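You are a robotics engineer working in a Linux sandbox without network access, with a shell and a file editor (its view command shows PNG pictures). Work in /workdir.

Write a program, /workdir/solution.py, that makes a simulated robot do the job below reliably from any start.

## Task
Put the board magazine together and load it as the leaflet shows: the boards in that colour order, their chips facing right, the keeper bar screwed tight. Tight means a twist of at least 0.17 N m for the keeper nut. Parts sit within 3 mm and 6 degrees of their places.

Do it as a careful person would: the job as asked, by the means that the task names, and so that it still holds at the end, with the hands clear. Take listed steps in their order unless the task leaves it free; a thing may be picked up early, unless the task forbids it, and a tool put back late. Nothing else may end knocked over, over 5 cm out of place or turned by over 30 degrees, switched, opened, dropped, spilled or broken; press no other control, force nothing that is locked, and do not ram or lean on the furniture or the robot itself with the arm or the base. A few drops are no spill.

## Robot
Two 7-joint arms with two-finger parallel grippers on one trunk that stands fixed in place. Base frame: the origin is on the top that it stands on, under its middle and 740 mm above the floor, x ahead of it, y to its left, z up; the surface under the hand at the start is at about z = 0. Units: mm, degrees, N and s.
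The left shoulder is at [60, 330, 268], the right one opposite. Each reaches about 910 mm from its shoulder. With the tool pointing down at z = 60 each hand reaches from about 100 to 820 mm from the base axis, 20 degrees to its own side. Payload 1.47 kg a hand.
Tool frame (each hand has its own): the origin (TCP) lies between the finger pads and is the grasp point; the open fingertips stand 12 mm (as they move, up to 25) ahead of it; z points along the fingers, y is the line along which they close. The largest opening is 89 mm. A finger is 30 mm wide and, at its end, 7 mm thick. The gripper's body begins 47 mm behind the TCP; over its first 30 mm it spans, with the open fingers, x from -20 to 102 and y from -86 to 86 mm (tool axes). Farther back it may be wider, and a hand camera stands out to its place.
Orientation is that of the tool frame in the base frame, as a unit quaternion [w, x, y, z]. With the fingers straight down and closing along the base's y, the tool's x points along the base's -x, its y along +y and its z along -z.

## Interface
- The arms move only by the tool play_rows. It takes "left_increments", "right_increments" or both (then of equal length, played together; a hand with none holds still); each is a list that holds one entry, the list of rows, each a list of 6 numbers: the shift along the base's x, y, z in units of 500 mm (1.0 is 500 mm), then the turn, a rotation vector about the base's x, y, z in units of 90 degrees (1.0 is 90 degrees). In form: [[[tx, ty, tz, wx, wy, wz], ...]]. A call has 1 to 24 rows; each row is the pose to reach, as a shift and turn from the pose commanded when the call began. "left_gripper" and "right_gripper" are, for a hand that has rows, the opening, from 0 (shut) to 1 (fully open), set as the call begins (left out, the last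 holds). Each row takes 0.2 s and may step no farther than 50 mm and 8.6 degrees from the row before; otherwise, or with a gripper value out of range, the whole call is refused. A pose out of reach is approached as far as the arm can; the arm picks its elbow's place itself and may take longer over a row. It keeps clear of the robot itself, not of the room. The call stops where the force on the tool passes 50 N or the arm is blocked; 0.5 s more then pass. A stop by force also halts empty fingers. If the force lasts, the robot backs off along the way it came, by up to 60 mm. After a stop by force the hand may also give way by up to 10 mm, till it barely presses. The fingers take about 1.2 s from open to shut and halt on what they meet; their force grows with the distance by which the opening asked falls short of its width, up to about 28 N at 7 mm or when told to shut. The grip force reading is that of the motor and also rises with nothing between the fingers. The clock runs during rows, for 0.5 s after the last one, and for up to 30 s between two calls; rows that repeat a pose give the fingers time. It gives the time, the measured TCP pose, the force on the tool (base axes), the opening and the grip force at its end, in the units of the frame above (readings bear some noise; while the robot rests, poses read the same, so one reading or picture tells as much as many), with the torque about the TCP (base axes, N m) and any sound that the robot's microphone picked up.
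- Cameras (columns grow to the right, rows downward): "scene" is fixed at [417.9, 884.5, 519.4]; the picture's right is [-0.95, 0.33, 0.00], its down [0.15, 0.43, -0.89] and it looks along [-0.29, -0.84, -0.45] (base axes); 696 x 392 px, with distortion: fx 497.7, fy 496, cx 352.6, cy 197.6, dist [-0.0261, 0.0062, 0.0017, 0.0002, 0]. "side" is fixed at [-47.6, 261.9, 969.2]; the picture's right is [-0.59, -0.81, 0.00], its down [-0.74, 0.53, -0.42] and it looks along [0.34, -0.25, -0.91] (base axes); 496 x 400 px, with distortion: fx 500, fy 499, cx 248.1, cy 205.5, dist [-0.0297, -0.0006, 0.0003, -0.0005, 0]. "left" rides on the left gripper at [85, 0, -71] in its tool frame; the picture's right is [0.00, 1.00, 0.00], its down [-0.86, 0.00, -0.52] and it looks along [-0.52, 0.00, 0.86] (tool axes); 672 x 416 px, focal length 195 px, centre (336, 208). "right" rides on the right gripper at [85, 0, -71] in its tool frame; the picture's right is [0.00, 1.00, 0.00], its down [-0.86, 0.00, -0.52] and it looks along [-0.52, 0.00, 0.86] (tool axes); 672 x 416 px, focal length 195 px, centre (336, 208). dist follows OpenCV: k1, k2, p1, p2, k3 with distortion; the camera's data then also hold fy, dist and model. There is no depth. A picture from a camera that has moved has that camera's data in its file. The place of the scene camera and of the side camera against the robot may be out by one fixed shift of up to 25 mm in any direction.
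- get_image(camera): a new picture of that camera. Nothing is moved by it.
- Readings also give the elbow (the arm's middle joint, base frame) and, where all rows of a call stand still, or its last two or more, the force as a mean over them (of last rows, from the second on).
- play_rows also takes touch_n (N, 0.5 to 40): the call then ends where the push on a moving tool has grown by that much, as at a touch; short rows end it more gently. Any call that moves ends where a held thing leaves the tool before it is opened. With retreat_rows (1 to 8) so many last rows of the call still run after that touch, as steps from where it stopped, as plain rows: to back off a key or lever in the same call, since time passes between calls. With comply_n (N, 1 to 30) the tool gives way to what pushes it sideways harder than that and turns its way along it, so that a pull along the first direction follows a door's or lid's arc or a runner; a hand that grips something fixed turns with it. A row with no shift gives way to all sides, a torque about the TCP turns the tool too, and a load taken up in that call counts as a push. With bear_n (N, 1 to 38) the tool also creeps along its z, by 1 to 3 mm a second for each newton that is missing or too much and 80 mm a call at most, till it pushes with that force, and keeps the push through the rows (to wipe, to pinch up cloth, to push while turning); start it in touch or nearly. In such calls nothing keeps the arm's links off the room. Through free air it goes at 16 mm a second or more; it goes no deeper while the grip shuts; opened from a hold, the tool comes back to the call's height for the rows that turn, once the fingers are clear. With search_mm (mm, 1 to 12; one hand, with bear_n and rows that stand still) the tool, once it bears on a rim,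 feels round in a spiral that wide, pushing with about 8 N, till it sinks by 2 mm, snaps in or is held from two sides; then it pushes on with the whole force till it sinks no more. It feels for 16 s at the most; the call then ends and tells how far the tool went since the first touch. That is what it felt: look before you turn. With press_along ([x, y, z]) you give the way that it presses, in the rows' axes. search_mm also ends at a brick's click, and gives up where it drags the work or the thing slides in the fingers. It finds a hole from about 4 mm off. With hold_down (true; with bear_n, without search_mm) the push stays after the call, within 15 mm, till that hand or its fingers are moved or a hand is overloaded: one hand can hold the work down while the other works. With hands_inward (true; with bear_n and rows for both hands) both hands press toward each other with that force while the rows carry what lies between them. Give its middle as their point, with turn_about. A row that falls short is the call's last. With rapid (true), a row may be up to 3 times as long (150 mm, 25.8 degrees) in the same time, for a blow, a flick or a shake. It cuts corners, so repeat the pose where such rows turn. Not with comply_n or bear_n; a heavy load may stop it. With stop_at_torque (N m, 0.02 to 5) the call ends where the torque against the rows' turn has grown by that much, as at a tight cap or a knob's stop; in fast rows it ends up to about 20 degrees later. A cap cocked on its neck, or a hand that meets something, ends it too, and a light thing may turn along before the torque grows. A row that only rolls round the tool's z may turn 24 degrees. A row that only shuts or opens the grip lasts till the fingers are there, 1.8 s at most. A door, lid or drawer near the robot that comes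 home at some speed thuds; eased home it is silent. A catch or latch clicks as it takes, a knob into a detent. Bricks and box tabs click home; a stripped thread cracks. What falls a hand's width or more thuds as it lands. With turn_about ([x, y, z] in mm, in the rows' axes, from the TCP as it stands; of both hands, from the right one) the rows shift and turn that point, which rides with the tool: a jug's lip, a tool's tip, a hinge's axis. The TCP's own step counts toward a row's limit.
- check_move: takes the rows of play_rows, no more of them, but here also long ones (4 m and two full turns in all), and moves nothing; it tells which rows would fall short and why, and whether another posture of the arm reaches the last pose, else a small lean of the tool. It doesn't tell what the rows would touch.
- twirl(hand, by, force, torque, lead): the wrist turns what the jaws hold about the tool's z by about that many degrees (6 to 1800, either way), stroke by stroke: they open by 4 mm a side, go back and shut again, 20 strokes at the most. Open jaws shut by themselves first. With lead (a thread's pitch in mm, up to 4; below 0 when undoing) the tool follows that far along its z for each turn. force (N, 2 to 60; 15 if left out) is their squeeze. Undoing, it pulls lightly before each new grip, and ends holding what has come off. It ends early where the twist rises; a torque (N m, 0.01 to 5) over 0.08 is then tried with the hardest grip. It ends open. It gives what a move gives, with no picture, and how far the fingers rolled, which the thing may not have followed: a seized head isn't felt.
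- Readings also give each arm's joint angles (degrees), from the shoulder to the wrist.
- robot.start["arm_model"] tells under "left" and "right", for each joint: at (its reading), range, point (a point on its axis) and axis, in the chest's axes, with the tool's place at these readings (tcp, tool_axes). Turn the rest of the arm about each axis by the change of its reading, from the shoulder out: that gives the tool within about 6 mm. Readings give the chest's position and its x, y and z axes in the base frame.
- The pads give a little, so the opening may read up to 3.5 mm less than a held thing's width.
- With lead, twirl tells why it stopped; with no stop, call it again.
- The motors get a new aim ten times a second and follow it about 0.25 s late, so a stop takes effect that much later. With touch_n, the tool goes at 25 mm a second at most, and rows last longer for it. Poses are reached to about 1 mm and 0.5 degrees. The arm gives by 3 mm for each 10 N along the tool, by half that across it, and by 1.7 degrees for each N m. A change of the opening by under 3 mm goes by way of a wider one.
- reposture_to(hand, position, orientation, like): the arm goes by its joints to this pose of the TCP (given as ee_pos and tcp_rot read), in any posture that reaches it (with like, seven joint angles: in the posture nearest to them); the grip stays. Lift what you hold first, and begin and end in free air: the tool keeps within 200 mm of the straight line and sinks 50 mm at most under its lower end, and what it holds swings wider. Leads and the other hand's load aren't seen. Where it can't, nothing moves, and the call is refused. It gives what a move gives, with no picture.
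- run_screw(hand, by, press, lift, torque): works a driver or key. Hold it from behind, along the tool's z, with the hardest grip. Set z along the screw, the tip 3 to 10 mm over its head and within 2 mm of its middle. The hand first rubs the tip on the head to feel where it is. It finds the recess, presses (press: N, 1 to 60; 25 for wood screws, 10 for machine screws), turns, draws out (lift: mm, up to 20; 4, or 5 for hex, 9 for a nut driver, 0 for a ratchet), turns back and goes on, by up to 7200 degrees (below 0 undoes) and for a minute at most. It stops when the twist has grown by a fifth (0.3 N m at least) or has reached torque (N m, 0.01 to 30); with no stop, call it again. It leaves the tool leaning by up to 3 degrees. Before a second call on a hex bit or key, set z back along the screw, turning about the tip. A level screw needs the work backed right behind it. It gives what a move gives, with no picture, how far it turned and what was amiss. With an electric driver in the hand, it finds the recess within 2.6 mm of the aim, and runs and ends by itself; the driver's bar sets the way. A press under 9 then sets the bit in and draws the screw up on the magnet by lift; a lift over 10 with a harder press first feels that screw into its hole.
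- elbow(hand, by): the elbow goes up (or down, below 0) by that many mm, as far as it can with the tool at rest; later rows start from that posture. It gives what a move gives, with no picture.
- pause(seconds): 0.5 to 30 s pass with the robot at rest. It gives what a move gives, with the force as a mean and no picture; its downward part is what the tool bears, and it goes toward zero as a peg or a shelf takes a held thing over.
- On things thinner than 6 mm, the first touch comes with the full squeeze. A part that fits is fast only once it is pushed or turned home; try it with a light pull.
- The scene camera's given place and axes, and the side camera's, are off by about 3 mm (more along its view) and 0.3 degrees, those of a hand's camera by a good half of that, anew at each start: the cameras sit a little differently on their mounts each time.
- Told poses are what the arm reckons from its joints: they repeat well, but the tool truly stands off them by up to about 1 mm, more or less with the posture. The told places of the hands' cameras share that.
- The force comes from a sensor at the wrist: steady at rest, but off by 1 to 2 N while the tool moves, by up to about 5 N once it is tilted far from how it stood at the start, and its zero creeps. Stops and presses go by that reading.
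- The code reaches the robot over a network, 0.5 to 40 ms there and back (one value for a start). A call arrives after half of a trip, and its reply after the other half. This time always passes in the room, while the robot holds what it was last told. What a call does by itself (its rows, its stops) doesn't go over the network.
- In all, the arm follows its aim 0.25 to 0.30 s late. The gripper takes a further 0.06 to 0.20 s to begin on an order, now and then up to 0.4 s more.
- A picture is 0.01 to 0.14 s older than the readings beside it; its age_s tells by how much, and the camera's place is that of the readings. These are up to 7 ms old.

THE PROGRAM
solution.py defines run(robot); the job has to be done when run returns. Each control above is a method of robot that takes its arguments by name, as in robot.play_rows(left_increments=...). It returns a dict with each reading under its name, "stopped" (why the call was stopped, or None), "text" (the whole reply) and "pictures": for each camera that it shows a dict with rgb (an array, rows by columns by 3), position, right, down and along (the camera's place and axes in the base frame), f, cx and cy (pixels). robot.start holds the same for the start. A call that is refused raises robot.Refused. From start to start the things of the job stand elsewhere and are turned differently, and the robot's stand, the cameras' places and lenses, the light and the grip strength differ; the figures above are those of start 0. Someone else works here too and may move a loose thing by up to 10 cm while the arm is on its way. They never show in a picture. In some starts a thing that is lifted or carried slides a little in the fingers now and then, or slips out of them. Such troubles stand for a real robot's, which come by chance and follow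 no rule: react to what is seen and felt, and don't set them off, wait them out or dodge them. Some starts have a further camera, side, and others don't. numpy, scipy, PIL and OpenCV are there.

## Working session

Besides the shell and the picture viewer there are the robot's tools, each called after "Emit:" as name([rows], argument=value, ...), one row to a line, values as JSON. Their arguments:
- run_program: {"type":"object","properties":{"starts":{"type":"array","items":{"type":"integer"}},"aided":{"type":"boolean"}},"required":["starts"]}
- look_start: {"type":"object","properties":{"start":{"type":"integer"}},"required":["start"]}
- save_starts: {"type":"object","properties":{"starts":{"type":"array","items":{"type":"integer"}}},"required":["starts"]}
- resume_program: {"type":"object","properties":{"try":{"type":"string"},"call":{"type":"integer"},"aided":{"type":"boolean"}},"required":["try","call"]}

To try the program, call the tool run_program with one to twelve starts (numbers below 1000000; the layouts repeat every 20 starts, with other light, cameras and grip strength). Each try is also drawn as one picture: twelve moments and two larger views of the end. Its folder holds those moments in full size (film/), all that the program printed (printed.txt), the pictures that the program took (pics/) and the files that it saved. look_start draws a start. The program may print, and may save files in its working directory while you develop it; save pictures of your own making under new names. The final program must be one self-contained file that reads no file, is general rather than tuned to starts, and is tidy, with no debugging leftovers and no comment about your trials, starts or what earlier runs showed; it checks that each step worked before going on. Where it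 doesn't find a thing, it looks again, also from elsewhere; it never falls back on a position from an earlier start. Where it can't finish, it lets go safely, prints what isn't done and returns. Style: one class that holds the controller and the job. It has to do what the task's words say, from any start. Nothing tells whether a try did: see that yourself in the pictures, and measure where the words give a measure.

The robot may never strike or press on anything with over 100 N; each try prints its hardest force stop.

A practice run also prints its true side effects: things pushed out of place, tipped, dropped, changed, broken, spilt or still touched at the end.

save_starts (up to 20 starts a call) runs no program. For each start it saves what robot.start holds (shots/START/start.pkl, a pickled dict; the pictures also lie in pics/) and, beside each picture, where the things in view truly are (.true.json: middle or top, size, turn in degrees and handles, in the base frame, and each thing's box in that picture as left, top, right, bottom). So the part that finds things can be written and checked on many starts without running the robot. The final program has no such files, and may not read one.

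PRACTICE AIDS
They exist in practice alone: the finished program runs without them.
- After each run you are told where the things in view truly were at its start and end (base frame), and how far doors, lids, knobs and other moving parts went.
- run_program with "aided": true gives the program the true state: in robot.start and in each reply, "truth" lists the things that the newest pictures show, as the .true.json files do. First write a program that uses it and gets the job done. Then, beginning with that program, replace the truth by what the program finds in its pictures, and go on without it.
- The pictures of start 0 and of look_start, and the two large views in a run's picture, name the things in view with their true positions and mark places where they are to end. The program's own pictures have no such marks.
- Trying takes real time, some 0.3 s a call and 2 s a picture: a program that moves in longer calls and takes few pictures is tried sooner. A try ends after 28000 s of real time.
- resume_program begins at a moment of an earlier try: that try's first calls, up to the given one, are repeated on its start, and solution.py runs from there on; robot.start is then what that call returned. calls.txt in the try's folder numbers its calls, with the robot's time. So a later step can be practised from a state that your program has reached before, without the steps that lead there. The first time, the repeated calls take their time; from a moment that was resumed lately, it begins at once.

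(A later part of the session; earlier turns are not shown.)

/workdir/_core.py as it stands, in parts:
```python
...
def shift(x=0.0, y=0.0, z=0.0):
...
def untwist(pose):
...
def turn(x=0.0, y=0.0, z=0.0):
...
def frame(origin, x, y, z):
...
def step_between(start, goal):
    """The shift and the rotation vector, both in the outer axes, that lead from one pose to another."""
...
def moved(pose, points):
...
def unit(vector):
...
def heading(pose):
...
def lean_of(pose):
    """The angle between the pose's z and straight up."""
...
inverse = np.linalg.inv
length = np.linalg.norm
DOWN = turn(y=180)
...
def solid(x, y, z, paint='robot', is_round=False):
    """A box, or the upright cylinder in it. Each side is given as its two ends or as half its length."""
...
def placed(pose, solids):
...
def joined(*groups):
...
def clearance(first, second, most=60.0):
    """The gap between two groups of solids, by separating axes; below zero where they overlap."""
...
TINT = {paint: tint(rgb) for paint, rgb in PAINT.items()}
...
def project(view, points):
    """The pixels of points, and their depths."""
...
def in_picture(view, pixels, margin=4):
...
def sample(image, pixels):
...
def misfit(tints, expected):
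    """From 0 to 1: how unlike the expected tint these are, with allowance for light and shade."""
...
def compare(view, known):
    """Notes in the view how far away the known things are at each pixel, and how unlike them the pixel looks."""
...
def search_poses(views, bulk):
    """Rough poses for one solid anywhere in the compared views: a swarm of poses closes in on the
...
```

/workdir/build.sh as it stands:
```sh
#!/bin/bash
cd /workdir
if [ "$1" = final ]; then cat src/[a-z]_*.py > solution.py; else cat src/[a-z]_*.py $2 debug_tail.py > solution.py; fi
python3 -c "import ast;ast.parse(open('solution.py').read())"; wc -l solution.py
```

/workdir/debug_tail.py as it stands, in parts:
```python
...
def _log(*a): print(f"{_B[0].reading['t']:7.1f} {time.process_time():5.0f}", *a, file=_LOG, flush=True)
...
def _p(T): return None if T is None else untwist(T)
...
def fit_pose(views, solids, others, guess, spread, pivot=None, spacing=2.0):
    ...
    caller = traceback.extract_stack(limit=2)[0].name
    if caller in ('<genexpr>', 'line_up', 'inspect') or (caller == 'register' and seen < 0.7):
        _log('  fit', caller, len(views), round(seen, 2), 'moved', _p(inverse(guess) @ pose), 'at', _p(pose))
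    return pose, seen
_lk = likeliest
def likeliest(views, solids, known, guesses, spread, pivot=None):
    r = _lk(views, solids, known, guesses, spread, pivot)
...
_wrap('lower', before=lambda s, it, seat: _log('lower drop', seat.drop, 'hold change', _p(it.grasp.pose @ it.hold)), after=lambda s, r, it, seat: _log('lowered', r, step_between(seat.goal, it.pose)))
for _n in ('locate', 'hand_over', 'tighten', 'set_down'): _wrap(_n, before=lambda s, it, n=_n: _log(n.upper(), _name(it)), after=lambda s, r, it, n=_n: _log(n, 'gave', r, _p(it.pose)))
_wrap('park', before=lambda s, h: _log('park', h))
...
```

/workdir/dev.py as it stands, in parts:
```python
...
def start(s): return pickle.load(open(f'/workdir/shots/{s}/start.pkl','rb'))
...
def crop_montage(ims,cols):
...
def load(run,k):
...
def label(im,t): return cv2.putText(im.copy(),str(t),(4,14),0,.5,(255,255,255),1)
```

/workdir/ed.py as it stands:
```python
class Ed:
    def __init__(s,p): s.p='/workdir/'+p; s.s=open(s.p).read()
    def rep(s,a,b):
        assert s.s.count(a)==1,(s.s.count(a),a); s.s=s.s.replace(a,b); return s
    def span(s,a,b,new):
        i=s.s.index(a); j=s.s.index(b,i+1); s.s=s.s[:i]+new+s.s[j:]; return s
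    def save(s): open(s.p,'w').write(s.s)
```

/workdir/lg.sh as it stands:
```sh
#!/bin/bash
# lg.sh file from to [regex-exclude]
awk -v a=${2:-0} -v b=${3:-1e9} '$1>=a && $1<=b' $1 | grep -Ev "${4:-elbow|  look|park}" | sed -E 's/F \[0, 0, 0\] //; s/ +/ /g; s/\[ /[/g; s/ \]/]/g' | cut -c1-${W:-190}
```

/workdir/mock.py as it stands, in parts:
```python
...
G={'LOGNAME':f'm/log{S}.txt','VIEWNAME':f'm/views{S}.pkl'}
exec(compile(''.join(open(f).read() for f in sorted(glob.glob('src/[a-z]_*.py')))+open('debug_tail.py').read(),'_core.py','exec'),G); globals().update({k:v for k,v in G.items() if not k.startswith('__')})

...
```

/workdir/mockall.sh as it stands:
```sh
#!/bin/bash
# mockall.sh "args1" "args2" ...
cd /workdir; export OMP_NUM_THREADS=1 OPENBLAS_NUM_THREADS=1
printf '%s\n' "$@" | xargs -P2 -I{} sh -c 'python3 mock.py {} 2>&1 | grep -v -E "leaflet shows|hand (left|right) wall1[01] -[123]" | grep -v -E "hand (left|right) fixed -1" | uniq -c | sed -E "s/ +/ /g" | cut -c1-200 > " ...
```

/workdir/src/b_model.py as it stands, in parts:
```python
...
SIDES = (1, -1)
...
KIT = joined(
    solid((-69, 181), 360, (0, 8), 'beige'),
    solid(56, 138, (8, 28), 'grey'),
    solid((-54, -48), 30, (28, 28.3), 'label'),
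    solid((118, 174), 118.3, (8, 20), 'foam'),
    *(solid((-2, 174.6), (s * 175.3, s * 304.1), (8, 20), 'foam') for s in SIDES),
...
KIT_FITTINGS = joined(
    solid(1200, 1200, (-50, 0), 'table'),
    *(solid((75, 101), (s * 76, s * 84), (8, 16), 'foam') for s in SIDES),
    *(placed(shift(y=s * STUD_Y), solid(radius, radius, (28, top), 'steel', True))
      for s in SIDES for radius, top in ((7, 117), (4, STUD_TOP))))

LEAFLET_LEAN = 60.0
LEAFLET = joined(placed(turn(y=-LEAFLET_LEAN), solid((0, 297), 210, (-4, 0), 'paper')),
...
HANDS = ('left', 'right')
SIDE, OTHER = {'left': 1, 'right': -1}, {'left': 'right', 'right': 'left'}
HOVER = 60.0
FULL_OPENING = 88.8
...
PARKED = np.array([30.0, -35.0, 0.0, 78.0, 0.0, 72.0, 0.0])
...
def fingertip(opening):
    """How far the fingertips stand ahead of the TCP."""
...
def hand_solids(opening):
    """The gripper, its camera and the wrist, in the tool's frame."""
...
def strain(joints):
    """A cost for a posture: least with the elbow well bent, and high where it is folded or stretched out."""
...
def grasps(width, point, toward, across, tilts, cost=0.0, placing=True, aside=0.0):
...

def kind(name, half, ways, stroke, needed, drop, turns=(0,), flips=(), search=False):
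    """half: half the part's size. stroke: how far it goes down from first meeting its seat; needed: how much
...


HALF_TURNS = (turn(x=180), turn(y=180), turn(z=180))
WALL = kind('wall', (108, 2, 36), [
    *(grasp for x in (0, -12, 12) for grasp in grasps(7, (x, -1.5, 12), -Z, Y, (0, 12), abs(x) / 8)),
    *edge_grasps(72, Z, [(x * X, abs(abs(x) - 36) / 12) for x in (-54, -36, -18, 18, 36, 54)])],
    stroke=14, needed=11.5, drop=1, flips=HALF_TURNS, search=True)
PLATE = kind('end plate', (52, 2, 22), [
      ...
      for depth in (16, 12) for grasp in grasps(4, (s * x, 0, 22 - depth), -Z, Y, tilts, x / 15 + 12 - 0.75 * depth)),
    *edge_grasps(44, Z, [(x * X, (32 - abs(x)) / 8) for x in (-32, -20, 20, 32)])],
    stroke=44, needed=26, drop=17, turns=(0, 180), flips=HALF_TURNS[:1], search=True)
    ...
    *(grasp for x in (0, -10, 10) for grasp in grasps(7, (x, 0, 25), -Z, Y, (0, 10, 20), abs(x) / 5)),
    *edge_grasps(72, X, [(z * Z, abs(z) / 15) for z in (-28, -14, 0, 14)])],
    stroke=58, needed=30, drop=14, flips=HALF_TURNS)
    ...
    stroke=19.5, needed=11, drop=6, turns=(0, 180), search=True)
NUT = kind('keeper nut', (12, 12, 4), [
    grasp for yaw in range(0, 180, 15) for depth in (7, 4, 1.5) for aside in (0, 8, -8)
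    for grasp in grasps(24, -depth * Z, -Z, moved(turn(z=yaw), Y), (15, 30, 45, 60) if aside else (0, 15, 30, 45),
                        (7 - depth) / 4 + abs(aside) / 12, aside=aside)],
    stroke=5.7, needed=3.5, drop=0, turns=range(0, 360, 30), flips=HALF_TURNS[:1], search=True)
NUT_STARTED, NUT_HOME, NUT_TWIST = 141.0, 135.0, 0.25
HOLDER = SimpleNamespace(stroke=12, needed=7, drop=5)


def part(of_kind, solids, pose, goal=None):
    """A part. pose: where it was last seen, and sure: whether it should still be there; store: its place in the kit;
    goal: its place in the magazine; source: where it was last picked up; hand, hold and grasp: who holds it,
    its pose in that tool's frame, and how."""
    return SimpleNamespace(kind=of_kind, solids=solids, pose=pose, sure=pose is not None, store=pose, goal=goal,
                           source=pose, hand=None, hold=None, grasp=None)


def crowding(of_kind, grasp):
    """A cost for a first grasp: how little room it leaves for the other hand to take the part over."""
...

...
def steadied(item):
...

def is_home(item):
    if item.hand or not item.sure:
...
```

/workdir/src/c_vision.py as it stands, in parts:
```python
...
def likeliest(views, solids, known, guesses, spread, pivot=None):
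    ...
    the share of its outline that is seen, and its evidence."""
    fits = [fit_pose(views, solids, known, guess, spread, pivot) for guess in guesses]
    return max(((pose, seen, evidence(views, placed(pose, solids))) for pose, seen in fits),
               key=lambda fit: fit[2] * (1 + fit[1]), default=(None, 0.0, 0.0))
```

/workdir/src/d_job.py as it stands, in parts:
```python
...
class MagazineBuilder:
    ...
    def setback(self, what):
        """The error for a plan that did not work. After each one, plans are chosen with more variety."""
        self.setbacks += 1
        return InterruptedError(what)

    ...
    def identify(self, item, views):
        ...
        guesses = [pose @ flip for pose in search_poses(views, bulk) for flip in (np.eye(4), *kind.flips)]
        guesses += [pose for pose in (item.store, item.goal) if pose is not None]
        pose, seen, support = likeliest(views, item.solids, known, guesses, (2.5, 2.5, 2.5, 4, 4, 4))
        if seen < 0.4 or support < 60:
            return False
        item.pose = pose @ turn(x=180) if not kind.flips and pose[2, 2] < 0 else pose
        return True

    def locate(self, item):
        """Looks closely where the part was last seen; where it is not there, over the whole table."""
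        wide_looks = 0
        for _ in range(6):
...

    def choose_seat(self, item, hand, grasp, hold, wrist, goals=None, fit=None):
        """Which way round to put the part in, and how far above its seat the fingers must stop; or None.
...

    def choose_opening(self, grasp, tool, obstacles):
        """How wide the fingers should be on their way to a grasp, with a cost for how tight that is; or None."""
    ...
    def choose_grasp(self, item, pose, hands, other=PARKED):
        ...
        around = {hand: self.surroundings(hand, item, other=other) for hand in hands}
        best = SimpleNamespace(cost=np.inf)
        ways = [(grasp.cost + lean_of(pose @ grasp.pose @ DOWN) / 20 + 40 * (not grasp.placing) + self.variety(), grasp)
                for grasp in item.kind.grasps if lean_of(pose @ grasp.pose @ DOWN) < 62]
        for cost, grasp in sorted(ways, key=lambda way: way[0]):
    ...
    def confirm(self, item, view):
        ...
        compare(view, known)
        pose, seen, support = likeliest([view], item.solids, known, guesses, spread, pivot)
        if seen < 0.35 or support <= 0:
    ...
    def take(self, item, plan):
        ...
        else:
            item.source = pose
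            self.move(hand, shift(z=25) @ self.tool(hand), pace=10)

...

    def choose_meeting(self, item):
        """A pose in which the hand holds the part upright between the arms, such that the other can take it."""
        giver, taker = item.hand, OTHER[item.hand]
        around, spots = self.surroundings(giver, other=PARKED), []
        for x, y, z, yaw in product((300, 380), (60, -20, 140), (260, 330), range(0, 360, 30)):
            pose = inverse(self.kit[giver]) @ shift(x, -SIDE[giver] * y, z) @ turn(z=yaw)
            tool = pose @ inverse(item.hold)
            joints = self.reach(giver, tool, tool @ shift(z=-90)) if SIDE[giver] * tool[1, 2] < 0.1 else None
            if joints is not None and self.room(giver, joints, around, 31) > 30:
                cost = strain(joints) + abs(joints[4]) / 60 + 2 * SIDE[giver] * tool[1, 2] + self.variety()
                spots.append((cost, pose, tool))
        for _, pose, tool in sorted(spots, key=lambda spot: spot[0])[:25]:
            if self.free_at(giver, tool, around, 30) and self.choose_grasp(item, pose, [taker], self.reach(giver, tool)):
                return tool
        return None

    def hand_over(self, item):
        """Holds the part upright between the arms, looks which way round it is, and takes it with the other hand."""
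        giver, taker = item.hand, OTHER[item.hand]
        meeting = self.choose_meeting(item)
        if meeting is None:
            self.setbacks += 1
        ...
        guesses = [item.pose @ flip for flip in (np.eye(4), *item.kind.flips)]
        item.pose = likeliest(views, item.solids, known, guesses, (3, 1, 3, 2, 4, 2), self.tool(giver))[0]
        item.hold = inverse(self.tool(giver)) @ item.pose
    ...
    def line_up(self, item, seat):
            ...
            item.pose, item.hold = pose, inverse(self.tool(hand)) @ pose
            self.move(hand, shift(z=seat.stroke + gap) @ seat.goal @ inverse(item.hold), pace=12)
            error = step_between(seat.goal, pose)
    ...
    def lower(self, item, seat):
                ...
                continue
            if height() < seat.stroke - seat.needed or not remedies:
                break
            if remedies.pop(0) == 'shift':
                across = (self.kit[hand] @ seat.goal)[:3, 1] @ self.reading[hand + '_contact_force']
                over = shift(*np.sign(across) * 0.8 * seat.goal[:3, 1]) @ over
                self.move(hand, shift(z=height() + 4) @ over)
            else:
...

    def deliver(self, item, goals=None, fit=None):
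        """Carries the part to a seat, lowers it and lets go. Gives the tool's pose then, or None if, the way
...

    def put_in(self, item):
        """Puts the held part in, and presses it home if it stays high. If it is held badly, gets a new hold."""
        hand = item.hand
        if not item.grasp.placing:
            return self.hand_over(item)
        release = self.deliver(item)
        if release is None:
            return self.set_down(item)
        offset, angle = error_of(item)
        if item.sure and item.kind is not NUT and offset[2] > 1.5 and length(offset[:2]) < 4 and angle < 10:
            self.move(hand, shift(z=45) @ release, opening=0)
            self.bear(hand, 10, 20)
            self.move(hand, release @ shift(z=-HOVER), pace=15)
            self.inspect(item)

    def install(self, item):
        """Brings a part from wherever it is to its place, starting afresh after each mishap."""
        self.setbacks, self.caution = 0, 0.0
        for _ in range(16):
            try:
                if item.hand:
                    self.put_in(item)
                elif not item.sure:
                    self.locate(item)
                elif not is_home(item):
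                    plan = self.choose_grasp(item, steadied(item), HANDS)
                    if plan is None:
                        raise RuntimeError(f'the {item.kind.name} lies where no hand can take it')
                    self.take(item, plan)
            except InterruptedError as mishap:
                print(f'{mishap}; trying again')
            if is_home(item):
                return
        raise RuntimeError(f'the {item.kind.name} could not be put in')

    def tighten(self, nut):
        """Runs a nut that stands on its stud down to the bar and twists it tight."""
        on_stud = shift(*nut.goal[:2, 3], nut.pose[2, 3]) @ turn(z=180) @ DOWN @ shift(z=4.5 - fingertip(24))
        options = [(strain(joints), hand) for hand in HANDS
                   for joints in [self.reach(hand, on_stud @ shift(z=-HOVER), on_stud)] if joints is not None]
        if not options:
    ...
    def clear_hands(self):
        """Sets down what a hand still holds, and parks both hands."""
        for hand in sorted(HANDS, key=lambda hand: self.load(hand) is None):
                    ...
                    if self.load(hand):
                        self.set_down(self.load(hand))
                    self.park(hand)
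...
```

View /workdir/v/a.png

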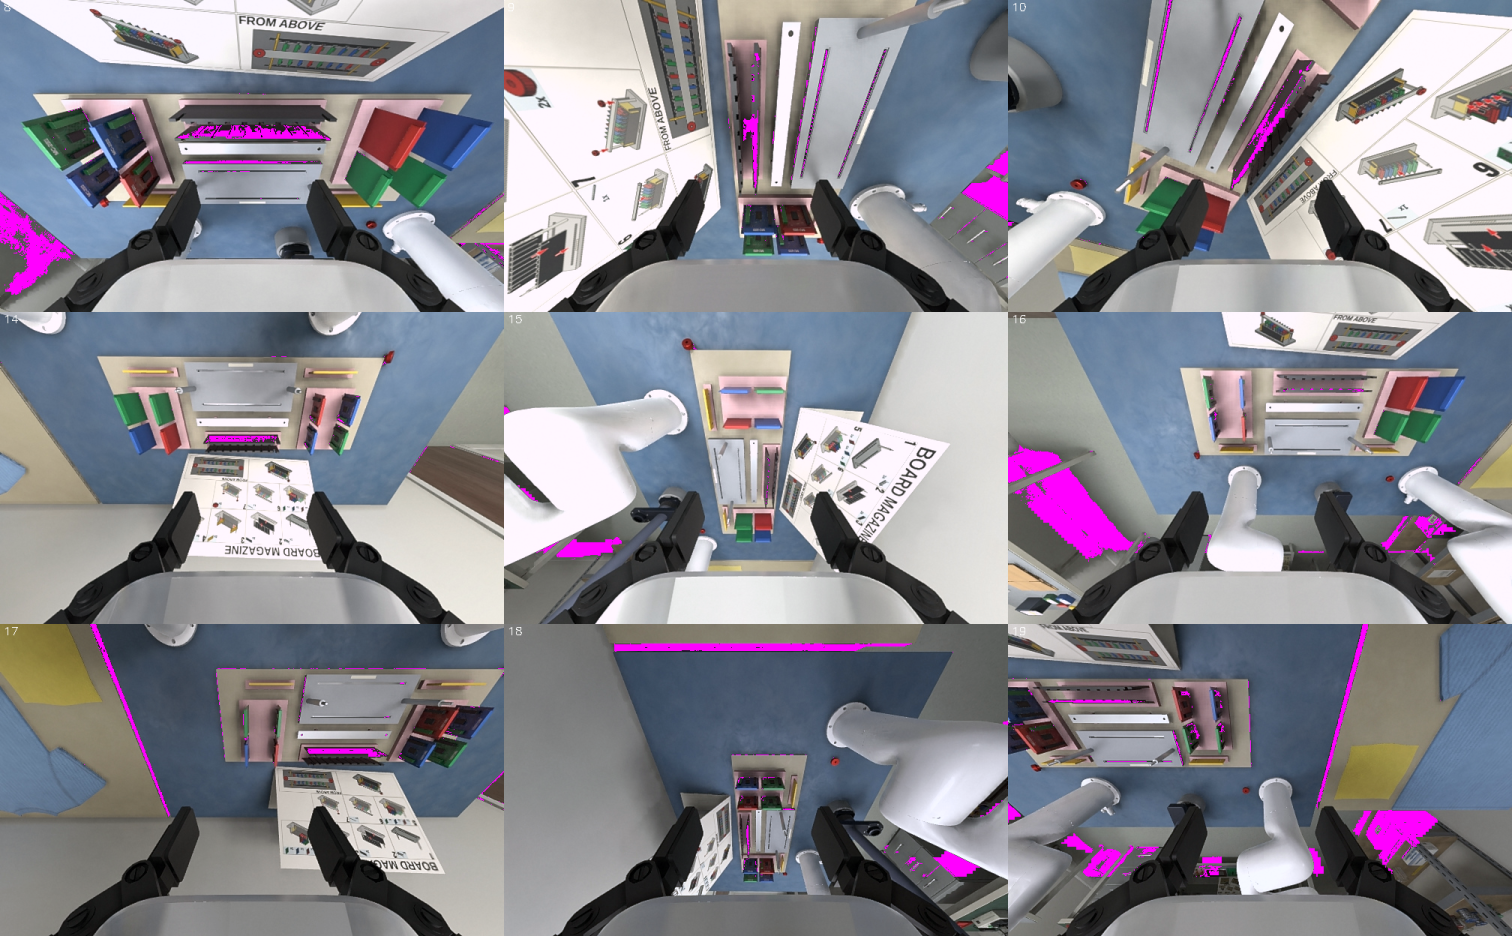

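```bash
cd /workdir && cat > t_tab.py <<'E'
from dev import *
import os
ims=[]
for run in sorted(os.listdir('runs')):
    if not os.path.exists(f'runs/{run}/views.pkl') or run<'013': continue
    x,y=np.mgrid[-400:900:5,-1100:1100:5]; acc=np.zeros(x.shape); n=np.zeros(x.shape)
    for k in range(6):
        v=load(run,k); P=moved(inverse(v.kit),np.stack([x,y,0*x],-1).reshape(-1,3)).reshape(*x.shape,3)
        px,d=project(v,P); ok=in_picture(v,px)&(d>20); t=misfit(sample(v.tint,px),TINT['table'])<.6
        acc+=ok&t; n+=ok
    m=cv2.morphologyEx((acc>0).astype(np.uint8),cv2.MORPH_OPEN,np.ones((3,3)))
    r=m.sum(1)>60; c=m.sum(0)>70
    print(run,v.kit[:2,3].round(),'x',x[r,0][[0,-1]],'y',y[0,c][[0,-1]])
    ims.append(label(cv2.cvtColor((m*200+(n==0)*60).astype(np.uint8)[::-1,::-1],cv2.COLOR_GRAY2BGR),run))
cv2.imwrite('v/a.png',cv2.resize(crop_montage(ims,4),None,fx=.7,fy=.7))
E
python3 t_tab.py
```

```text
Traceback (most recent call last):
  File "/workdir/t_tab.py", line 8, in <module>
    v=load(run,k); P=moved(inverse(v.kit),np.stack([x,y,0*x],-1).reshape(-1,3)).reshape(*x.shape,3)
  File "/workdir/dev.py", line 41, in load
    d=_RUNS[run][k]; T=d['told']
      ~~~~~~~~~~^^^
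IndexError: list index out of range
```

View /workdir/v/a.png

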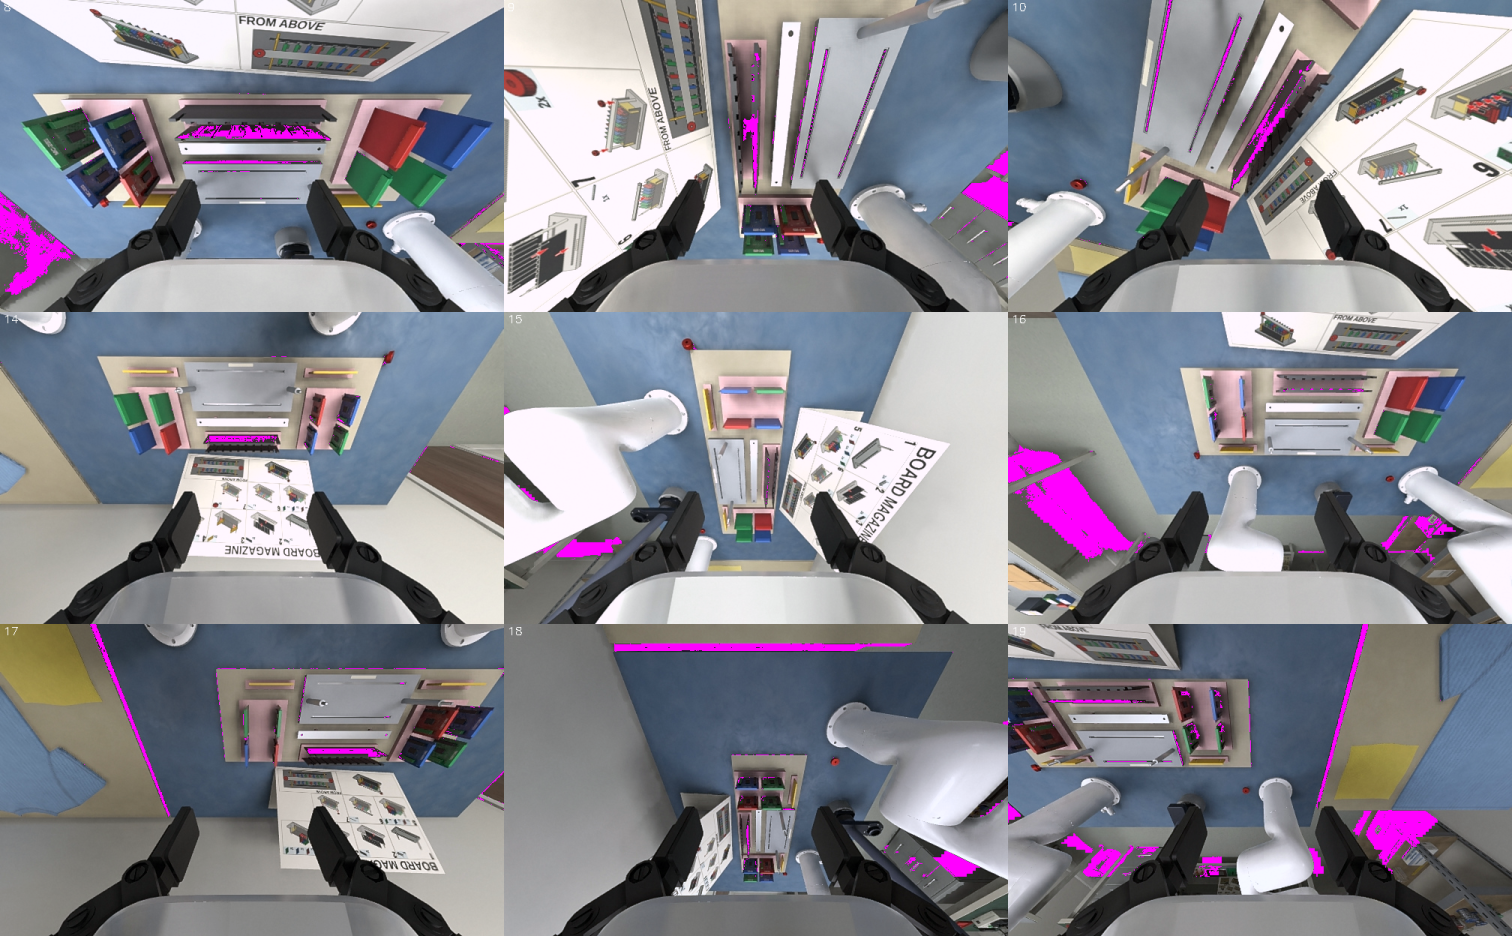

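```bash
cd /workdir && sed -i "s/or run<'013'/or run<'014'/; s/print(run,v.kit/print(run,v.kit/" t_tab.py && python3 t_tab.py
```

```text
014_start20 [232. 121.] x [-140  680] y [-1100   750]
014_start25 [285.  70.] x [-90 725] y [-1100   690]
015_start41 [231. 121.] x [-145  680] y [-1100   745]
015_start44 [231. 120.] x [-150  680] y [-1100   750]
015_start47 [234. 169.] x [-145  680] y [-1100   790]
015_start48 [234. 123.] x [-145  680] y [-1100   760]
015_start51 [280. 119.] x [-90 730] y [-1100   745]
015_start56 [285. 172.] x [-90 730] y [-1100   795]
```

```bash
cd /workdir && cp -r src src_015 && python3 - <<'E'
from ed import Ed
e=Ed('src/b_model.py')
e.rep("solid(1200, 1200, (-50, 0), 'table')","solid((-370, 440), 620, (-50, 0), 'table')")
e.span("def kind(name","HALF_TURNS =",'''def pinches(width, toward, places):
    """Ways to pinch a thin part that leans on something by the edge that is free."""
    return [grasp for place in places for grasp in grasps(width, place, toward, Y, (0, 20, 40), 0, False)]


def kind(name, half, ways, stroke, needed, drop, turns=(0,), flips=(), search=False, play=0.0):
    """half: half the part's size. stroke: how far it goes down from first meeting its seat; needed: how much
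    of that holds it; drop: how far above its seat it may be let go. turns: about its z, the ways it may be put
    in; flips: the turns after which it looks much the same; search: whether it may feel for its seat;
    play: the kit's axis along which its seat leaves it free."""
    return SimpleNamespace(name=name, half=np.array(half, float), thin=half[1] <= 2, grasps=ways, stroke=stroke,
                           needed=needed, drop=drop, turns=turns, flips=flips, search=search, play=play)


''')
e.rep("""for x in (-54, -36, -18, 18, 36, 54)])],
    stroke=14, needed=11.5, drop=1, flips=HALF_TURNS, search=True)""","""for x in (-54, -36, -18, 18, 36, 54)]),
    *pinches(7, Z, [(x, -1.5, -10) for x in (0, -35, 35, -70, 70)]),
    *pinches(7, -Z, [(x, -1.5, 16) for x in (-70, 70)]),
    *(grasp for s in SIDES for grasp in pinches(4, -s * X, [(s * 91, 0, z) for z in (0, -18)]))],
    stroke=14, needed=11.5, drop=1, flips=HALF_TURNS, search=True, play=Y)""")
e.rep("""for x in (-32, -20, 20, 32)])],""","""for x in (-32, -20, 20, 32)]),
    *pinches(4, Z, [(x, 0, -9) for x in (0, -25, 25)]),
    *(grasp for s in SIDES for grasp in pinches(4, -s * X, [(s * 37, 0, z) for z in (4, -6)]))],""")
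e.rep("""for z in (-28, -14, 0, 14)])],""","""for z in (-28, -14, 0, 14)]),
    *pinches(1.6, Z, [(x, 0, -31) for x in (0, -16, 16)]),
    *(grasp for s in SIDES for grasp in pinches(7.6, -s * X, [(s * 17, -3, z) for z in (0, -14)]))],""")
e.span("NUT = kind(","def crowding",'''NUT = kind('keeper nut', (12, 12, 4), [
    *(grasp for yaw in range(0, 180, 15) for depth in (7, 4, 1.5) for aside in (0, 8, -8)
      for grasp in grasps(24, -depth * Z, -Z, moved(turn(z=yaw), Y), (15, 30, 45, 60) if aside else (0, 15, 30, 45),
                          (7 - depth) / 4 + abs(aside) / 12, aside=aside)),
    *(grasp for yaw in range(0, 180, 15) for grasp in grasps(12, -5.7 * Z, Z, moved(turn(z=yaw), Y), (0,), 0, False))],
    stroke=5.7, needed=3.5, drop=0, turns=range(0, 360, 30), flips=HALF_TURNS[:1], search=True, play=Z)
NUT_STARTED, NUT_HOME, NUT_TWIST = 141.0, 135.0, 0.25


def part(of_kind, solids, pose, goal=None):
    """A part. pose: where it was last seen, and sure: whether it should still be there; store: its place in the kit;
    goal: its place in the magazine; hand, hold and grasp: who holds it, its pose in that tool's frame, and how."""
    return SimpleNamespace(kind=of_kind, solids=solids, pose=pose, sure=pose is not None, store=pose, goal=goal,
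                           hand=None, hold=None, grasp=None)


''')
e.s+='''

def stands_high(item):
    """Whether the part is in its seat, but has not gone all the way down."""
    offset, angle = error_of(item)
    return item.kind is not NUT and length(offset[:2]) < 4.5 and 0 < offset[2] < item.kind.stroke and angle < 10
'''
e.save()

e=Ed('src/c_vision.py')
e.span("def likeliest","    fits = [",'''def ranked_fits(views, solids, known, guesses, spread, pivot=None):
    """Fits the solids from each guessed pose. For each it gives the pose, the share of its outline that is seen
    and its evidence; first for the one that explains the compared views best."""
''')
e.s=e.s[:e.s.index("    return max(((pose, seen, evidence")]+'''    return sorted(((pose, seen, evidence(views, placed(pose, solids))) for pose, seen in fits),
                  key=lambda fit: -fit[2] * (1 + fit[1]))
'''
e.save()

e=Ed('src/d_job.py')
e.span("        guesses += [pose for pose in (item.store, item.goal)","    def locate(",'''        guesses += [pose for pose in (item.store, item.goal) if pose is not None]
        for pose, seen, support in ranked_fits(views, item.solids, known, guesses, (2.5, 2.5, 2.5, 4, 4, 4)):
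            if seen > 0.4 and support > 60 and clearance(placed(pose, item.solids), known) < 5:
                item.pose = pose @ turn(x=180) if not kind.flips and pose[2, 2] < 0 else pose
                if item.store is not None and length(step_between(item.store, item.pose) / (3, 3, 3, 9, 9, 9)) < 1:
                    item.pose = item.store
                return True
        return False

''')
e.span("    def choose_seat(","    def choose_opening(",'''    def choose_seat(self, item, hand, grasp, hold, wrist, goals=None):
        """Which way round to put the part in, and how far above its seat the fingers must stop; or None."""
        around, gripper, seats = self.surroundings(hand, item, other=PARKED), hand_solids(grasp.width + 6), []
        kind = item.kind
        for goal in goals or [item.goal @ turn(z=yaw) for yaw in kind.turns]:
            tool = goal @ inverse(hold)
            if lean_of(tool @ DOWN) > 70:
                continue
            gaps = [clearance(placed(shift(z=z) @ tool, gripper), around.things, 2) for z in range(kind.drop + 25)]
            drop = max((z + 1 for z, gap in enumerate(gaps) if gap < 0.7), default=0)
            joints = self.reach(hand, shift(z=kind.stroke + 25) @ tool, shift(z=drop) @ tool)
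            tight = self.tightness(hand, joints, around)
            if drop <= kind.drop and tight < np.inf:
                cost = drop / 6 + abs(joints[6] - wrist) / 150 + strain(joints) + tight + self.variety()
                seats.append(SimpleNamespace(goal=goal, drop=drop, cost=cost))
        return min(seats, key=lambda seat: seat.cost, default=None)

''')
e.rep("""        best = SimpleNamespace(cost=np.inf)
""","""        best, steepest = SimpleNamespace(cost=np.inf), 100 if item.hand else 70
""")
e.rep("if lean_of(pose @ grasp.pose @ DOWN) < 62]","if lean_of(pose @ grasp.pose @ DOWN) < steepest]")
e.rep("pose, seen, support = likeliest([view], item.solids, known, guesses, spread, pivot)","pose, seen, support = ranked_fits([view], item.solids, known, guesses, spread, pivot)[0]")
e.rep("""            item.source = pose
""","")
e.span("    def choose_meeting(","    def hand_over(",'''    def choose_meeting(self, item):
        """A pose in which the hand holds the part between the arms such that the other can see and take it."""
        giver, taker, side = item.hand, OTHER[item.hand], SIDE[item.hand]
        around, spots = self.surroundings(giver, other=PARKED), []
        for yaw, lean, roll in product((0, 30, 60), (90, 60, 30), range(0, 360, 30)):
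            held = turn(z=side * yaw) @ turn(x=-side * lean) @ DOWN @ turn(z=roll) @ item.hold
            awkward = 4 * (1 + held[:3, 2] @ unit(np.array((0.2, 0.4 * side, -0.9))))
            for x, y, z in product((300, 380), (60, -20, 140), (260, 330)) if awkward < 2.7 else ():
                pose = inverse(self.kit[giver]) @ frame((x, -side * y, z), *held[:3, :3].T)
                tool = pose @ inverse(item.hold)
                joints = self.reach(giver, tool, tool @ shift(z=-90))
                if joints is not None and self.room(giver, joints, around, 31) > 30:
                    hidden = 2 * abs(pose[2, 1]) * item.kind.thin
                    spots.append((strain(joints) + abs(joints[4]) / 60 + awkward + hidden + self.variety(), pose, tool))
        for _, pose, tool in sorted(spots, key=lambda spot: spot[0])[:40]:
            joints = self.reach(giver, tool)
            if self.free_at(giver, tool, around, 30) and self.choose_grasp(item, pose, [taker], joints):
                return tool
        return None

''')
e.rep('"""Holds the part upright between the arms, looks','"""Holds the part between the arms, looks')
e.rep("""            self.setbacks += 1
            return self.set_down(item)""","""            return self.lay_down(item)""")
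e.rep("item.pose = likeliest(views, item.solids, known, guesses, (3, 1, 3, 2, 4, 2), self.tool(giver))[0]","item.pose = ranked_fits(views, item.solids, known, guesses, (3, 1, 3, 2, 4, 2), self.tool(giver))[0][0]")
e.s=e.s.replace('seat.stroke','kind.stroke').replace('seat.needed','kind.needed')
e.rep("""            if remedies.pop(0) == 'shift':
                across = (self.kit[hand] @ seat.goal)[:3, 1] @ self.reading[hand + '_contact_force']
""","""            across = (self.kit[hand] @ seat.goal)[:3, 1] @ self.reading[hand + '_contact_force']
            if remedies.pop(0) == 'shift' and (abs(across) > 0.8 or not kind.search):
""")
e.span("    def deliver(","    def tighten(",'''    def put_in(self, item):
        """Carries the held part to its seat, lowers it and lets go. If it is held badly, gets a new hold."""
        hand, kind = item.hand, item.kind
        if not item.grasp.placing:
            return self.hand_over(item)
        seat = self.choose_seat(item, hand, item.grasp, item.hold, self.joints(hand)[6])
        if seat:
            self.travel(hand, shift(z=kind.stroke + 25) @ seat.goal @ inverse(item.hold))
            face = heading(self.tool(hand)) + 90 * (kind is NUT)
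            self.station(OTHER[hand], shift(*seat.goal[:3, 3] + kind.stroke * Z) @ turn(z=face))
            self.line_up(item, seat)
            seat = self.choose_seat(item, hand, item.grasp, item.hold, 0, [seat.goal])
        if seat is None:
            return self.lay_down(item)
        if not self.lower(item, seat):
            self.move(hand, shift(z=kind.stroke + 15) @ self.tool(hand), pace=10)
            raise self.setback(f'the {kind.name} did not go in')
        self.let_go(hand, item.grasp.width + 6)
        item.pose = seat.goal
        self.inspect(item)

    def inspect(self, item):
        """Measures how the part stands after it was let go."""
        views = self.look_with_both()
        item.pose, seen = fit_pose(views, item.solids, self.things(item), item.pose, (1, 0.7, 5, 1.2, 2, 0.5))
        item.sure = seen > 0.35

    def press_home(self, item):
        """Presses the part down with shut fingers, and so feels whether it is all the way in."""
        top, shut = item.goal @ shift(z=item.kind.half[2] + fingertip(0)), hand_solids(0)
        ways = [(hand, top @ turn(z=yaw) @ DOWN) for hand in HANDS for yaw in (0, 90, 180, 270)]
        ways = [(hand, tool) for hand, tool in ways if clearance(placed(tool, shut), self.things(item), 2) > 1
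                and self.tightness(hand, self.reach(hand, tool), self.surroundings(hand, other=PARKED)) < np.inf]
        if ways:
            hand, tool = min(ways, key=lambda way: length(step_between(self.tool(way[0]), way[1])))
            self.travel(hand, shift(z=error_of(item)[0][2] + 25) @ tool, 0)
            self.bear(hand, 10, 24)
            item.sure = abs((self.tool(hand) - tool)[2, 3]) < 3.5
            item.pose = item.goal if item.sure else item.pose
            self.move(hand, tool @ shift(z=-HOVER), pace=15)

    def lay_down(self, item):
        """Lowers the held part onto a free spot of the table beside the kit, and lets it go."""
        hand, side = item.hand, SIDE[item.hand]
        around, self.setbacks = self.surroundings(hand, other=PARKED), self.setbacks + 1
        for y, x, yaw in product((470, 520, 420), (60, 160, -20), (90, 0, 180, 270)):
            lean = 35 * (item.kind.thin and abs(item.hold[1, 1]) > 0.7)
            tool = shift(x, side * y, 400) @ turn(z=yaw) @ turn(x=lean) @ DOWN
            load = joined(placed(tool @ item.hold, item.solids), placed(tool, hand_solids(self.opening(hand))))
            rest = shift(z=-clearance(load, KIT_FITTINGS[:1], 500))
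            if clearance(placed(rest, load), around.things[around.things['paint'] != 'table']) > 30 and all(
                    self.free_at(hand, shift(z=z) @ rest @ tool, around, 12) for z in (30, 90)):
                self.travel(hand, shift(z=30) @ rest @ tool)
                self.move(hand, shift(z=-4) @ rest @ tool, pace=3, touch_n=5)
                item.sure = False
                return self.let_go(hand, min(self.opening(hand) + 30, FULL_OPENING))
        raise RuntimeError(f'there is no room to lay the {item.kind.name} down')

    def install(self, item):
        """Brings a part from wherever it is to its place, starting afresh after each mishap."""
        self.setbacks, self.caution, pressed = 0, 0.0, False
        for _ in range(20):
            try:
                if item.hand:
                    pressed = False
                    self.put_in(item)
                elif not item.sure:
                    self.locate(item)
                elif is_home(item):
                    item.pose = shift(*error_of(item)[0] * item.kind.play) @ item.goal
                    return
                elif stands_high(item) and not pressed:
                    pressed = True
                    self.press_home(item)
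                else:
                    plan = self.choose_grasp(item, steadied(item), HANDS)
                    if plan is None:
                        raise RuntimeError(f'the {item.kind.name} lies where no hand can take it')
                    self.take(item, plan)
            except InterruptedError as mishap:
                print(f'{mishap}; trying again')
        raise RuntimeError(f'the {item.kind.name} could not be put in')

''')
e.rep("self.set_down(self.load(hand))","self.lay_down(self.load(hand))").rep("Sets down what a hand","Lays down what a hand")
e.save()
e=Ed('debug_tail.py')
e.span("_lk = likeliest","_cal =",'''_lk = ranked_fits
def ranked_fits(views, solids, known, guesses, spread, pivot=None):
    R = _lk(views, solids, known, guesses, spread, pivot)
    for r in R[:1 + (len(R) > 2)]: _log('  likeliest', len(views), len(guesses), _p(r[0]), 'lean', round(lean_of(r[0])), round(r[1], 2), round(r[2]))
    return R
''')
e.rep("'tighten', 'set_down')","'tighten', 'lay_down', 'press_home')")
e.rep("caller in ('<genexpr>', 'line_up', 'inspect')","caller in ('<genexpr>', 'line_up', 'inspect')")
e.save()
E
cat > t_id.py <<'E'
from dev import *
from plan import R
def ident(run,ks,i):
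    V=[load(run,k) for k in ks]; r=R(); r.start=dict(start(0)); b=MagazineBuilder(r)
    b.leaflet=V[-1].leaflet; b.parts=[part(p.kind,p.solids,p.pose) for p in V[-1].parts]; it=b.parts[i]; it.pose=None; it.store=None
    t=time.time(); ok=b.identify(it,V); print(run,ks,ok,ok and (untwist(it.pose),round(lean_of(it.pose))),round(time.time()-t,1)); return it,V
if __name__=='__main__':
    for run in ('015_start44','015_start47','015_start56'):
        ident(run,range(8,11),0)
    ident('015_start44',range(14,20),0); ident('015_start51',range(15,18),0)
E
python3 t_id.py; (./mockall.sh '0' '14 15:up' > /dev/null 2>&1 &)
```

```text
015_start44 range(8, 11) True (array([130.7 ,   0.02,  32.55,   2.48,   2.96,  90.05]), 3) 9.4
015_start47 range(8, 11) True (array([129.46,  -0.02,  24.57,   5.17,   4.63,  89.77]), 6) 10.0
015_start56 range(8, 11) True (array([130.94,  -0.04,  44.64,   3.09,   1.6 ,  89.92]), 3) 10.6
015_start44 range(14, 20) True (array([130.71,   0.02,  46.07,   2.16,   2.97,  90.01]), 3) 18.4
015_start51 range(15, 18) True (array([ 83.04,  -0.93,  36.05,  97.24, -96.97, -46.17]), 129) 10.6
```

```bash
cd /workdir && cat > t_id2.py <<'E'
from dev import *
for run,ks,i in (('015_start44',range(8,11),0),('015_start47',range(8,11),0),('015_start56',range(8,11),0)):
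    V=[load(run,k) for k in ks]; p=V[-1].parts[i]; known=things(V[-1],i)
    for v in V: compare(v,known)
    store=shift(146-17.4,0,8)@turn(z=90)@turn(x=3)@shift(z=36)
    G=[q@f for q in search_poses(V,solid(*p.kind.half,'black')[0]) for f in (np.eye(4),*p.kind.flips)]
    for pose,seen,sup in ranked_fits(V,p.solids,known,G,(2.5,2.5,2.5,4,4,4))[:3]+ranked_fits(V,p.solids,known,[store],(2.5,2.5,2.5,4,4,4)): print(run,untwist(pose),round(seen,2),round(sup))
    print('  store itself',round(evidence(V,placed(store,p.solids))))
E
python3 t_id2.py
```

```text
015_start44 [130.7    0.02  32.55   2.48   2.96  90.05] 0.57 2706
015_start44 [131.77   0.    48.25   0.42   0.67  89.99] 0.68 2226
015_start44 [ 131.7    -0.02   50.93  125.74 -125.87   -2.61] 0.66 2040
015_start44 [131.7    0.03  47.65   0.81   0.47  90.03] 0.68 2251
  store itself 2429
015_start47 [129.46  -0.02  24.57   5.17   4.63  89.77] 0.52 2969
015_start47 [ 130.25   -0.19   32.33  122.18 -122.37  -10.17] 0.62 2728
015_start47 [128.87  -0.31  23.98   5.42   5.62  89.76] 0.43 2853
015_start47 [131.49   0.19  47.55   1.02   1.19  89.99] 0.66 3084
  store itself 3258
015_start56 [130.94  -0.04  44.64   3.09   1.6   89.92] 0.71 3543
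015_start56 [ 131.12   -0.14   46.75  125.52 -125.54   -5.15] 0.73 3450
015_start56 [ 130.91   -0.39   46.97 -124.51 -124.1     3.77] 0.61 2877
015_start56 [130.93  -0.05  44.65   3.09   1.6   89.92] 0.71 3540
  store itself 3503
```

```bash
cd /workdir && python3 - <<'E'
from ed import Ed
e=Ed('src/d_job.py')
e.span("        guesses += [pose for pose in (item.store, item.goal)","    def locate(",'''        places = [place for place in (item.store, item.goal) if place is not None]
        found = []
        for pose, seen, support in ranked_fits(views, item.solids, known, guesses + places, (2.5, 2.5, 2.5, 4, 4, 4)):
            solids = placed(pose, item.solids)
            if seen > 0.4 and support > 60 and clearance(solids, known) < 5 and clearance(solids, GROUND) > -3:
                pose = pose @ turn(x=180) if not kind.flips and pose[2, 2] < 0 else pose
                found.append((support * (1 + seen) * (1 + 0.3 * any(is_near(pose, place) for place in places)), pose))
        if found:
            pose = max(found, key=lambda fit: fit[0])[1]
            item.pose = item.store if item.store is not None and is_near(pose, item.store) else pose
        return bool(found)

''')
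e.rep("clearance(load, KIT_FITTINGS[:1], 500)","clearance(load, GROUND[:1], 500)")
e.save()
e=Ed('src/b_model.py')
e.rep("LEAFLET_LEAN = 60.0","GROUND = joined(KIT_FITTINGS[:1], KIT[:1])\n\nLEAFLET_LEAN = 60.0")
e.rep("def is_home(item):",'''def is_near(pose, place):
    return length(step_between(place, pose) / (5, 5, 5, 10, 10, 10)) < 1


def is_home(item):''')
e.save()
E
sed -i 's/it.store=None/it.store=shift(146-17.4,0,8)@turn(z=90)@turn(x=3)@shift(z=36) if i==0 else None/' t_id.py; python3 t_id.py; cat m/out_0.txt m/out_14_15_up.txt
```

```text
015_start44 range(8, 11) True (array([130.48,  -0.  ,  43.95,   2.36,   2.36,  89.98]), 3) 12.3
015_start47 range(8, 11) True (array([130.48,  -0.  ,  43.95,   2.36,   2.36,  89.98]), 3) 12.5
015_start56 range(8, 11) True (array([130.48,  -0.  ,  43.95,   2.36,   2.36,  89.98]), 3) 13.0
015_start44 range(14, 20) True (array([130.48,  -0.  ,  43.95,   2.36,   2.36,  89.98]), 3) 21.8
015_start51 range(15, 18) True (array([ 83.04,  -0.93,  36.05,  97.24, -96.97, -46.17]), 129) 12.4
 1 MOCK 836 hand right other -2.5 [-124.2 -134.7 34.7]
 1 the magazine is built, loaded and screwed tight
 1 0 sim 1067 real 169 pictures 124
 1 the keeper nut slipped out; trying again
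 1 stopped, as the keeper nut lies where no hand can take it. Not done: the keeper nuts
 1 14 sim 872 real 160 pictures 118
```

```bash
cd /workdir && W=200 ./lg.sh m/log14.txt 780 900 | head -20; W=200 ./lg.sh m/log0.txt 820 845 | head
```

```text
 793.3 121 r twirl {'by': 1800, 'force': 15, 'torque': 0.25, 'lead': 1} [-0.1 123.3 161.7] op 38.0 [74, 28, -1, 90, 0, 62, 73] the twist at the wrist rose to the torque asked for 
 794.0 121 r play_ [0.2 123.4 161.2] op 38.0 [74, 28, -1, 90, 0, 62, 73] 
 800.4 121 l play_ [168.3 207.9 280.6] op 70.0 [14, -12, -22, 120, 12, 90, 21] 
 802.3 121 l play_ [83.3 223.4 199.1] op 70.0 [8, -6, -30, 132, 18, 95, 24] 
 804.8 121 l repos [83.3 223.4 199.1] op 70.0 [-22, -5, -1, 132, 20, 96, 22] 
 804.8 122 fit inspect 2 1.0 moved [-0.1 -0.2 0.4 -0. 0.1 -0.] at [-0.1 123.3 135.4 -0. 0.1 -0.]
 804.8 122 tighten gave True [-0.1 123.3 135.4 -0. 0.1 -0.]
 804.8 122 INSTALL nut13 goal [0. -123.5 141. 0. 0. 0.]
 804.8 122 LOCATE nut13
 813.5 123 r repos [90.4 -294.9 806.] op 38.0 [30, -35, 0, 78, 0, 72, 0] 
 818.4 123 l play_ [-79. -286.3 173.5] op 88.8 [26, -3, 53, 138, 20, 20, 62] 
 819.5 123 l play_ [-78.3 -286.9 173.3] op 88.8 [26, -3, 53, 138, 20, 20, 62] 
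 822.0 123 l repos [-78.3 -286.9 173.3] op 88.8 [79, -2, 0, 138, 15, 19, 66] 
 826.9 124 l play_ [-78.7 -286.6 173.5] op 88.8 [82, -2, -4, 138, 14, 20, -54] 
 827.8 124 l play_ [-78.6 -286.8 173.6] op 88.8 [82, -2, -4, 138, 14, 20, -54] 
 832.1 124 l play_ [-79.1 -287.1 173.2] op 88.8 [85, -2, -6, 138, 14, 19, -143] 
 832.1 127 likeliest 3 7 [-79. -363.1 9.7 -3.8 1.7 116.] lean 3 1.0 699
 832.1 127 likeliest 3 7 [-79. -363.3 9.5 -0.1 17.2 154.7] lean 12 0.98 687
 832.1 127 locate gave None [-79. -363.1 9.7 -3.8 1.7 116.]
 832.1 132 take nut13 left cost 4.2 op 42 w 24 tip [0. 0. -7.] z [0.3 -0.5 -10.] x [7.5 6.6 -0.1]
 820.4 119 l repos [-134.7 -124.2 189.7] op 88.8 [83, -23, 0, 146, 0, 57, -36] 
 824.7 120 l play_ [-134.4 -124.5 189.4] op 88.8 [99, -24, -14, 146, -7, 57, -121] 
 824.7 122 likeliest 3 7 [-134. -124.1 9.6 6.9 0.1 162.8] lean 5 1.0 456
 824.7 122 likeliest 3 7 [-133.9 -124.2 9.9 -16.4 -10.3 -95.8] lean 17 0.99 450
 824.7 122 locate gave None [-134. -124.1 9.6 6.9 0.1 162.8]
 824.7 142 take nut13 right cost 12.2 op 42 w 24 tip [0. 0. -1.5] z [-4.1 3.8 -8.3] x [5.5 -6.3 -5.5]
 829.6 143 r play_ [-60.8 -202.9 194.8] op 42.0 [26, -43, 14, 161, 42, 72, 66] 
 831.1 143 r play_ [-105.1 -155.6 81.4] op 42.0 [36, -22, 29, 166, 66, 42, 57] 
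 833.6 143 r repos [-105.1 -155.6 81.4] op 42.0 [65, -20, 0, 168, 57, 33, 64] 
 833.6 143 likeliest 1 1 [-134.7 -123.5 9.3 6.8 0.1 162.8] lean 5 0.97 429
```

```bash
cd /workdir && W=200 ./lg.sh m/log14.txt 833 900 | grep -v " play_\| repos" | head -20
```

```text
 843.6 133 likeliest 1 1 [-79.2 -363.2 9.6 -3.7 1.7 116.] lean 3 1.0 551
 847.4 133 MOCK gripped keeper nut [0.5 0. 17.] 15
 850.3 133 !! call the keeper nut slipped out
 850.3 133 LOCATE nut13
 863.5 138 likeliest 3 7 [-69.2 -353. 3.8 13.1 45.6 141.4] lean 36 0.94 354
 863.5 138 likeliest 3 7 [-69.4 -353.6 2.9 -49.9 -169.4 13.8] lean 171 0.94 322
 863.5 138 locate gave None [-69.2 -353. 3.8 13.1 45.6 141.4]
 863.5 138 !! install the keeper nut lies where no hand can take it
```

```bash
cd /workdir && ./build.sh dev
```

```text
1669 solution.py
```

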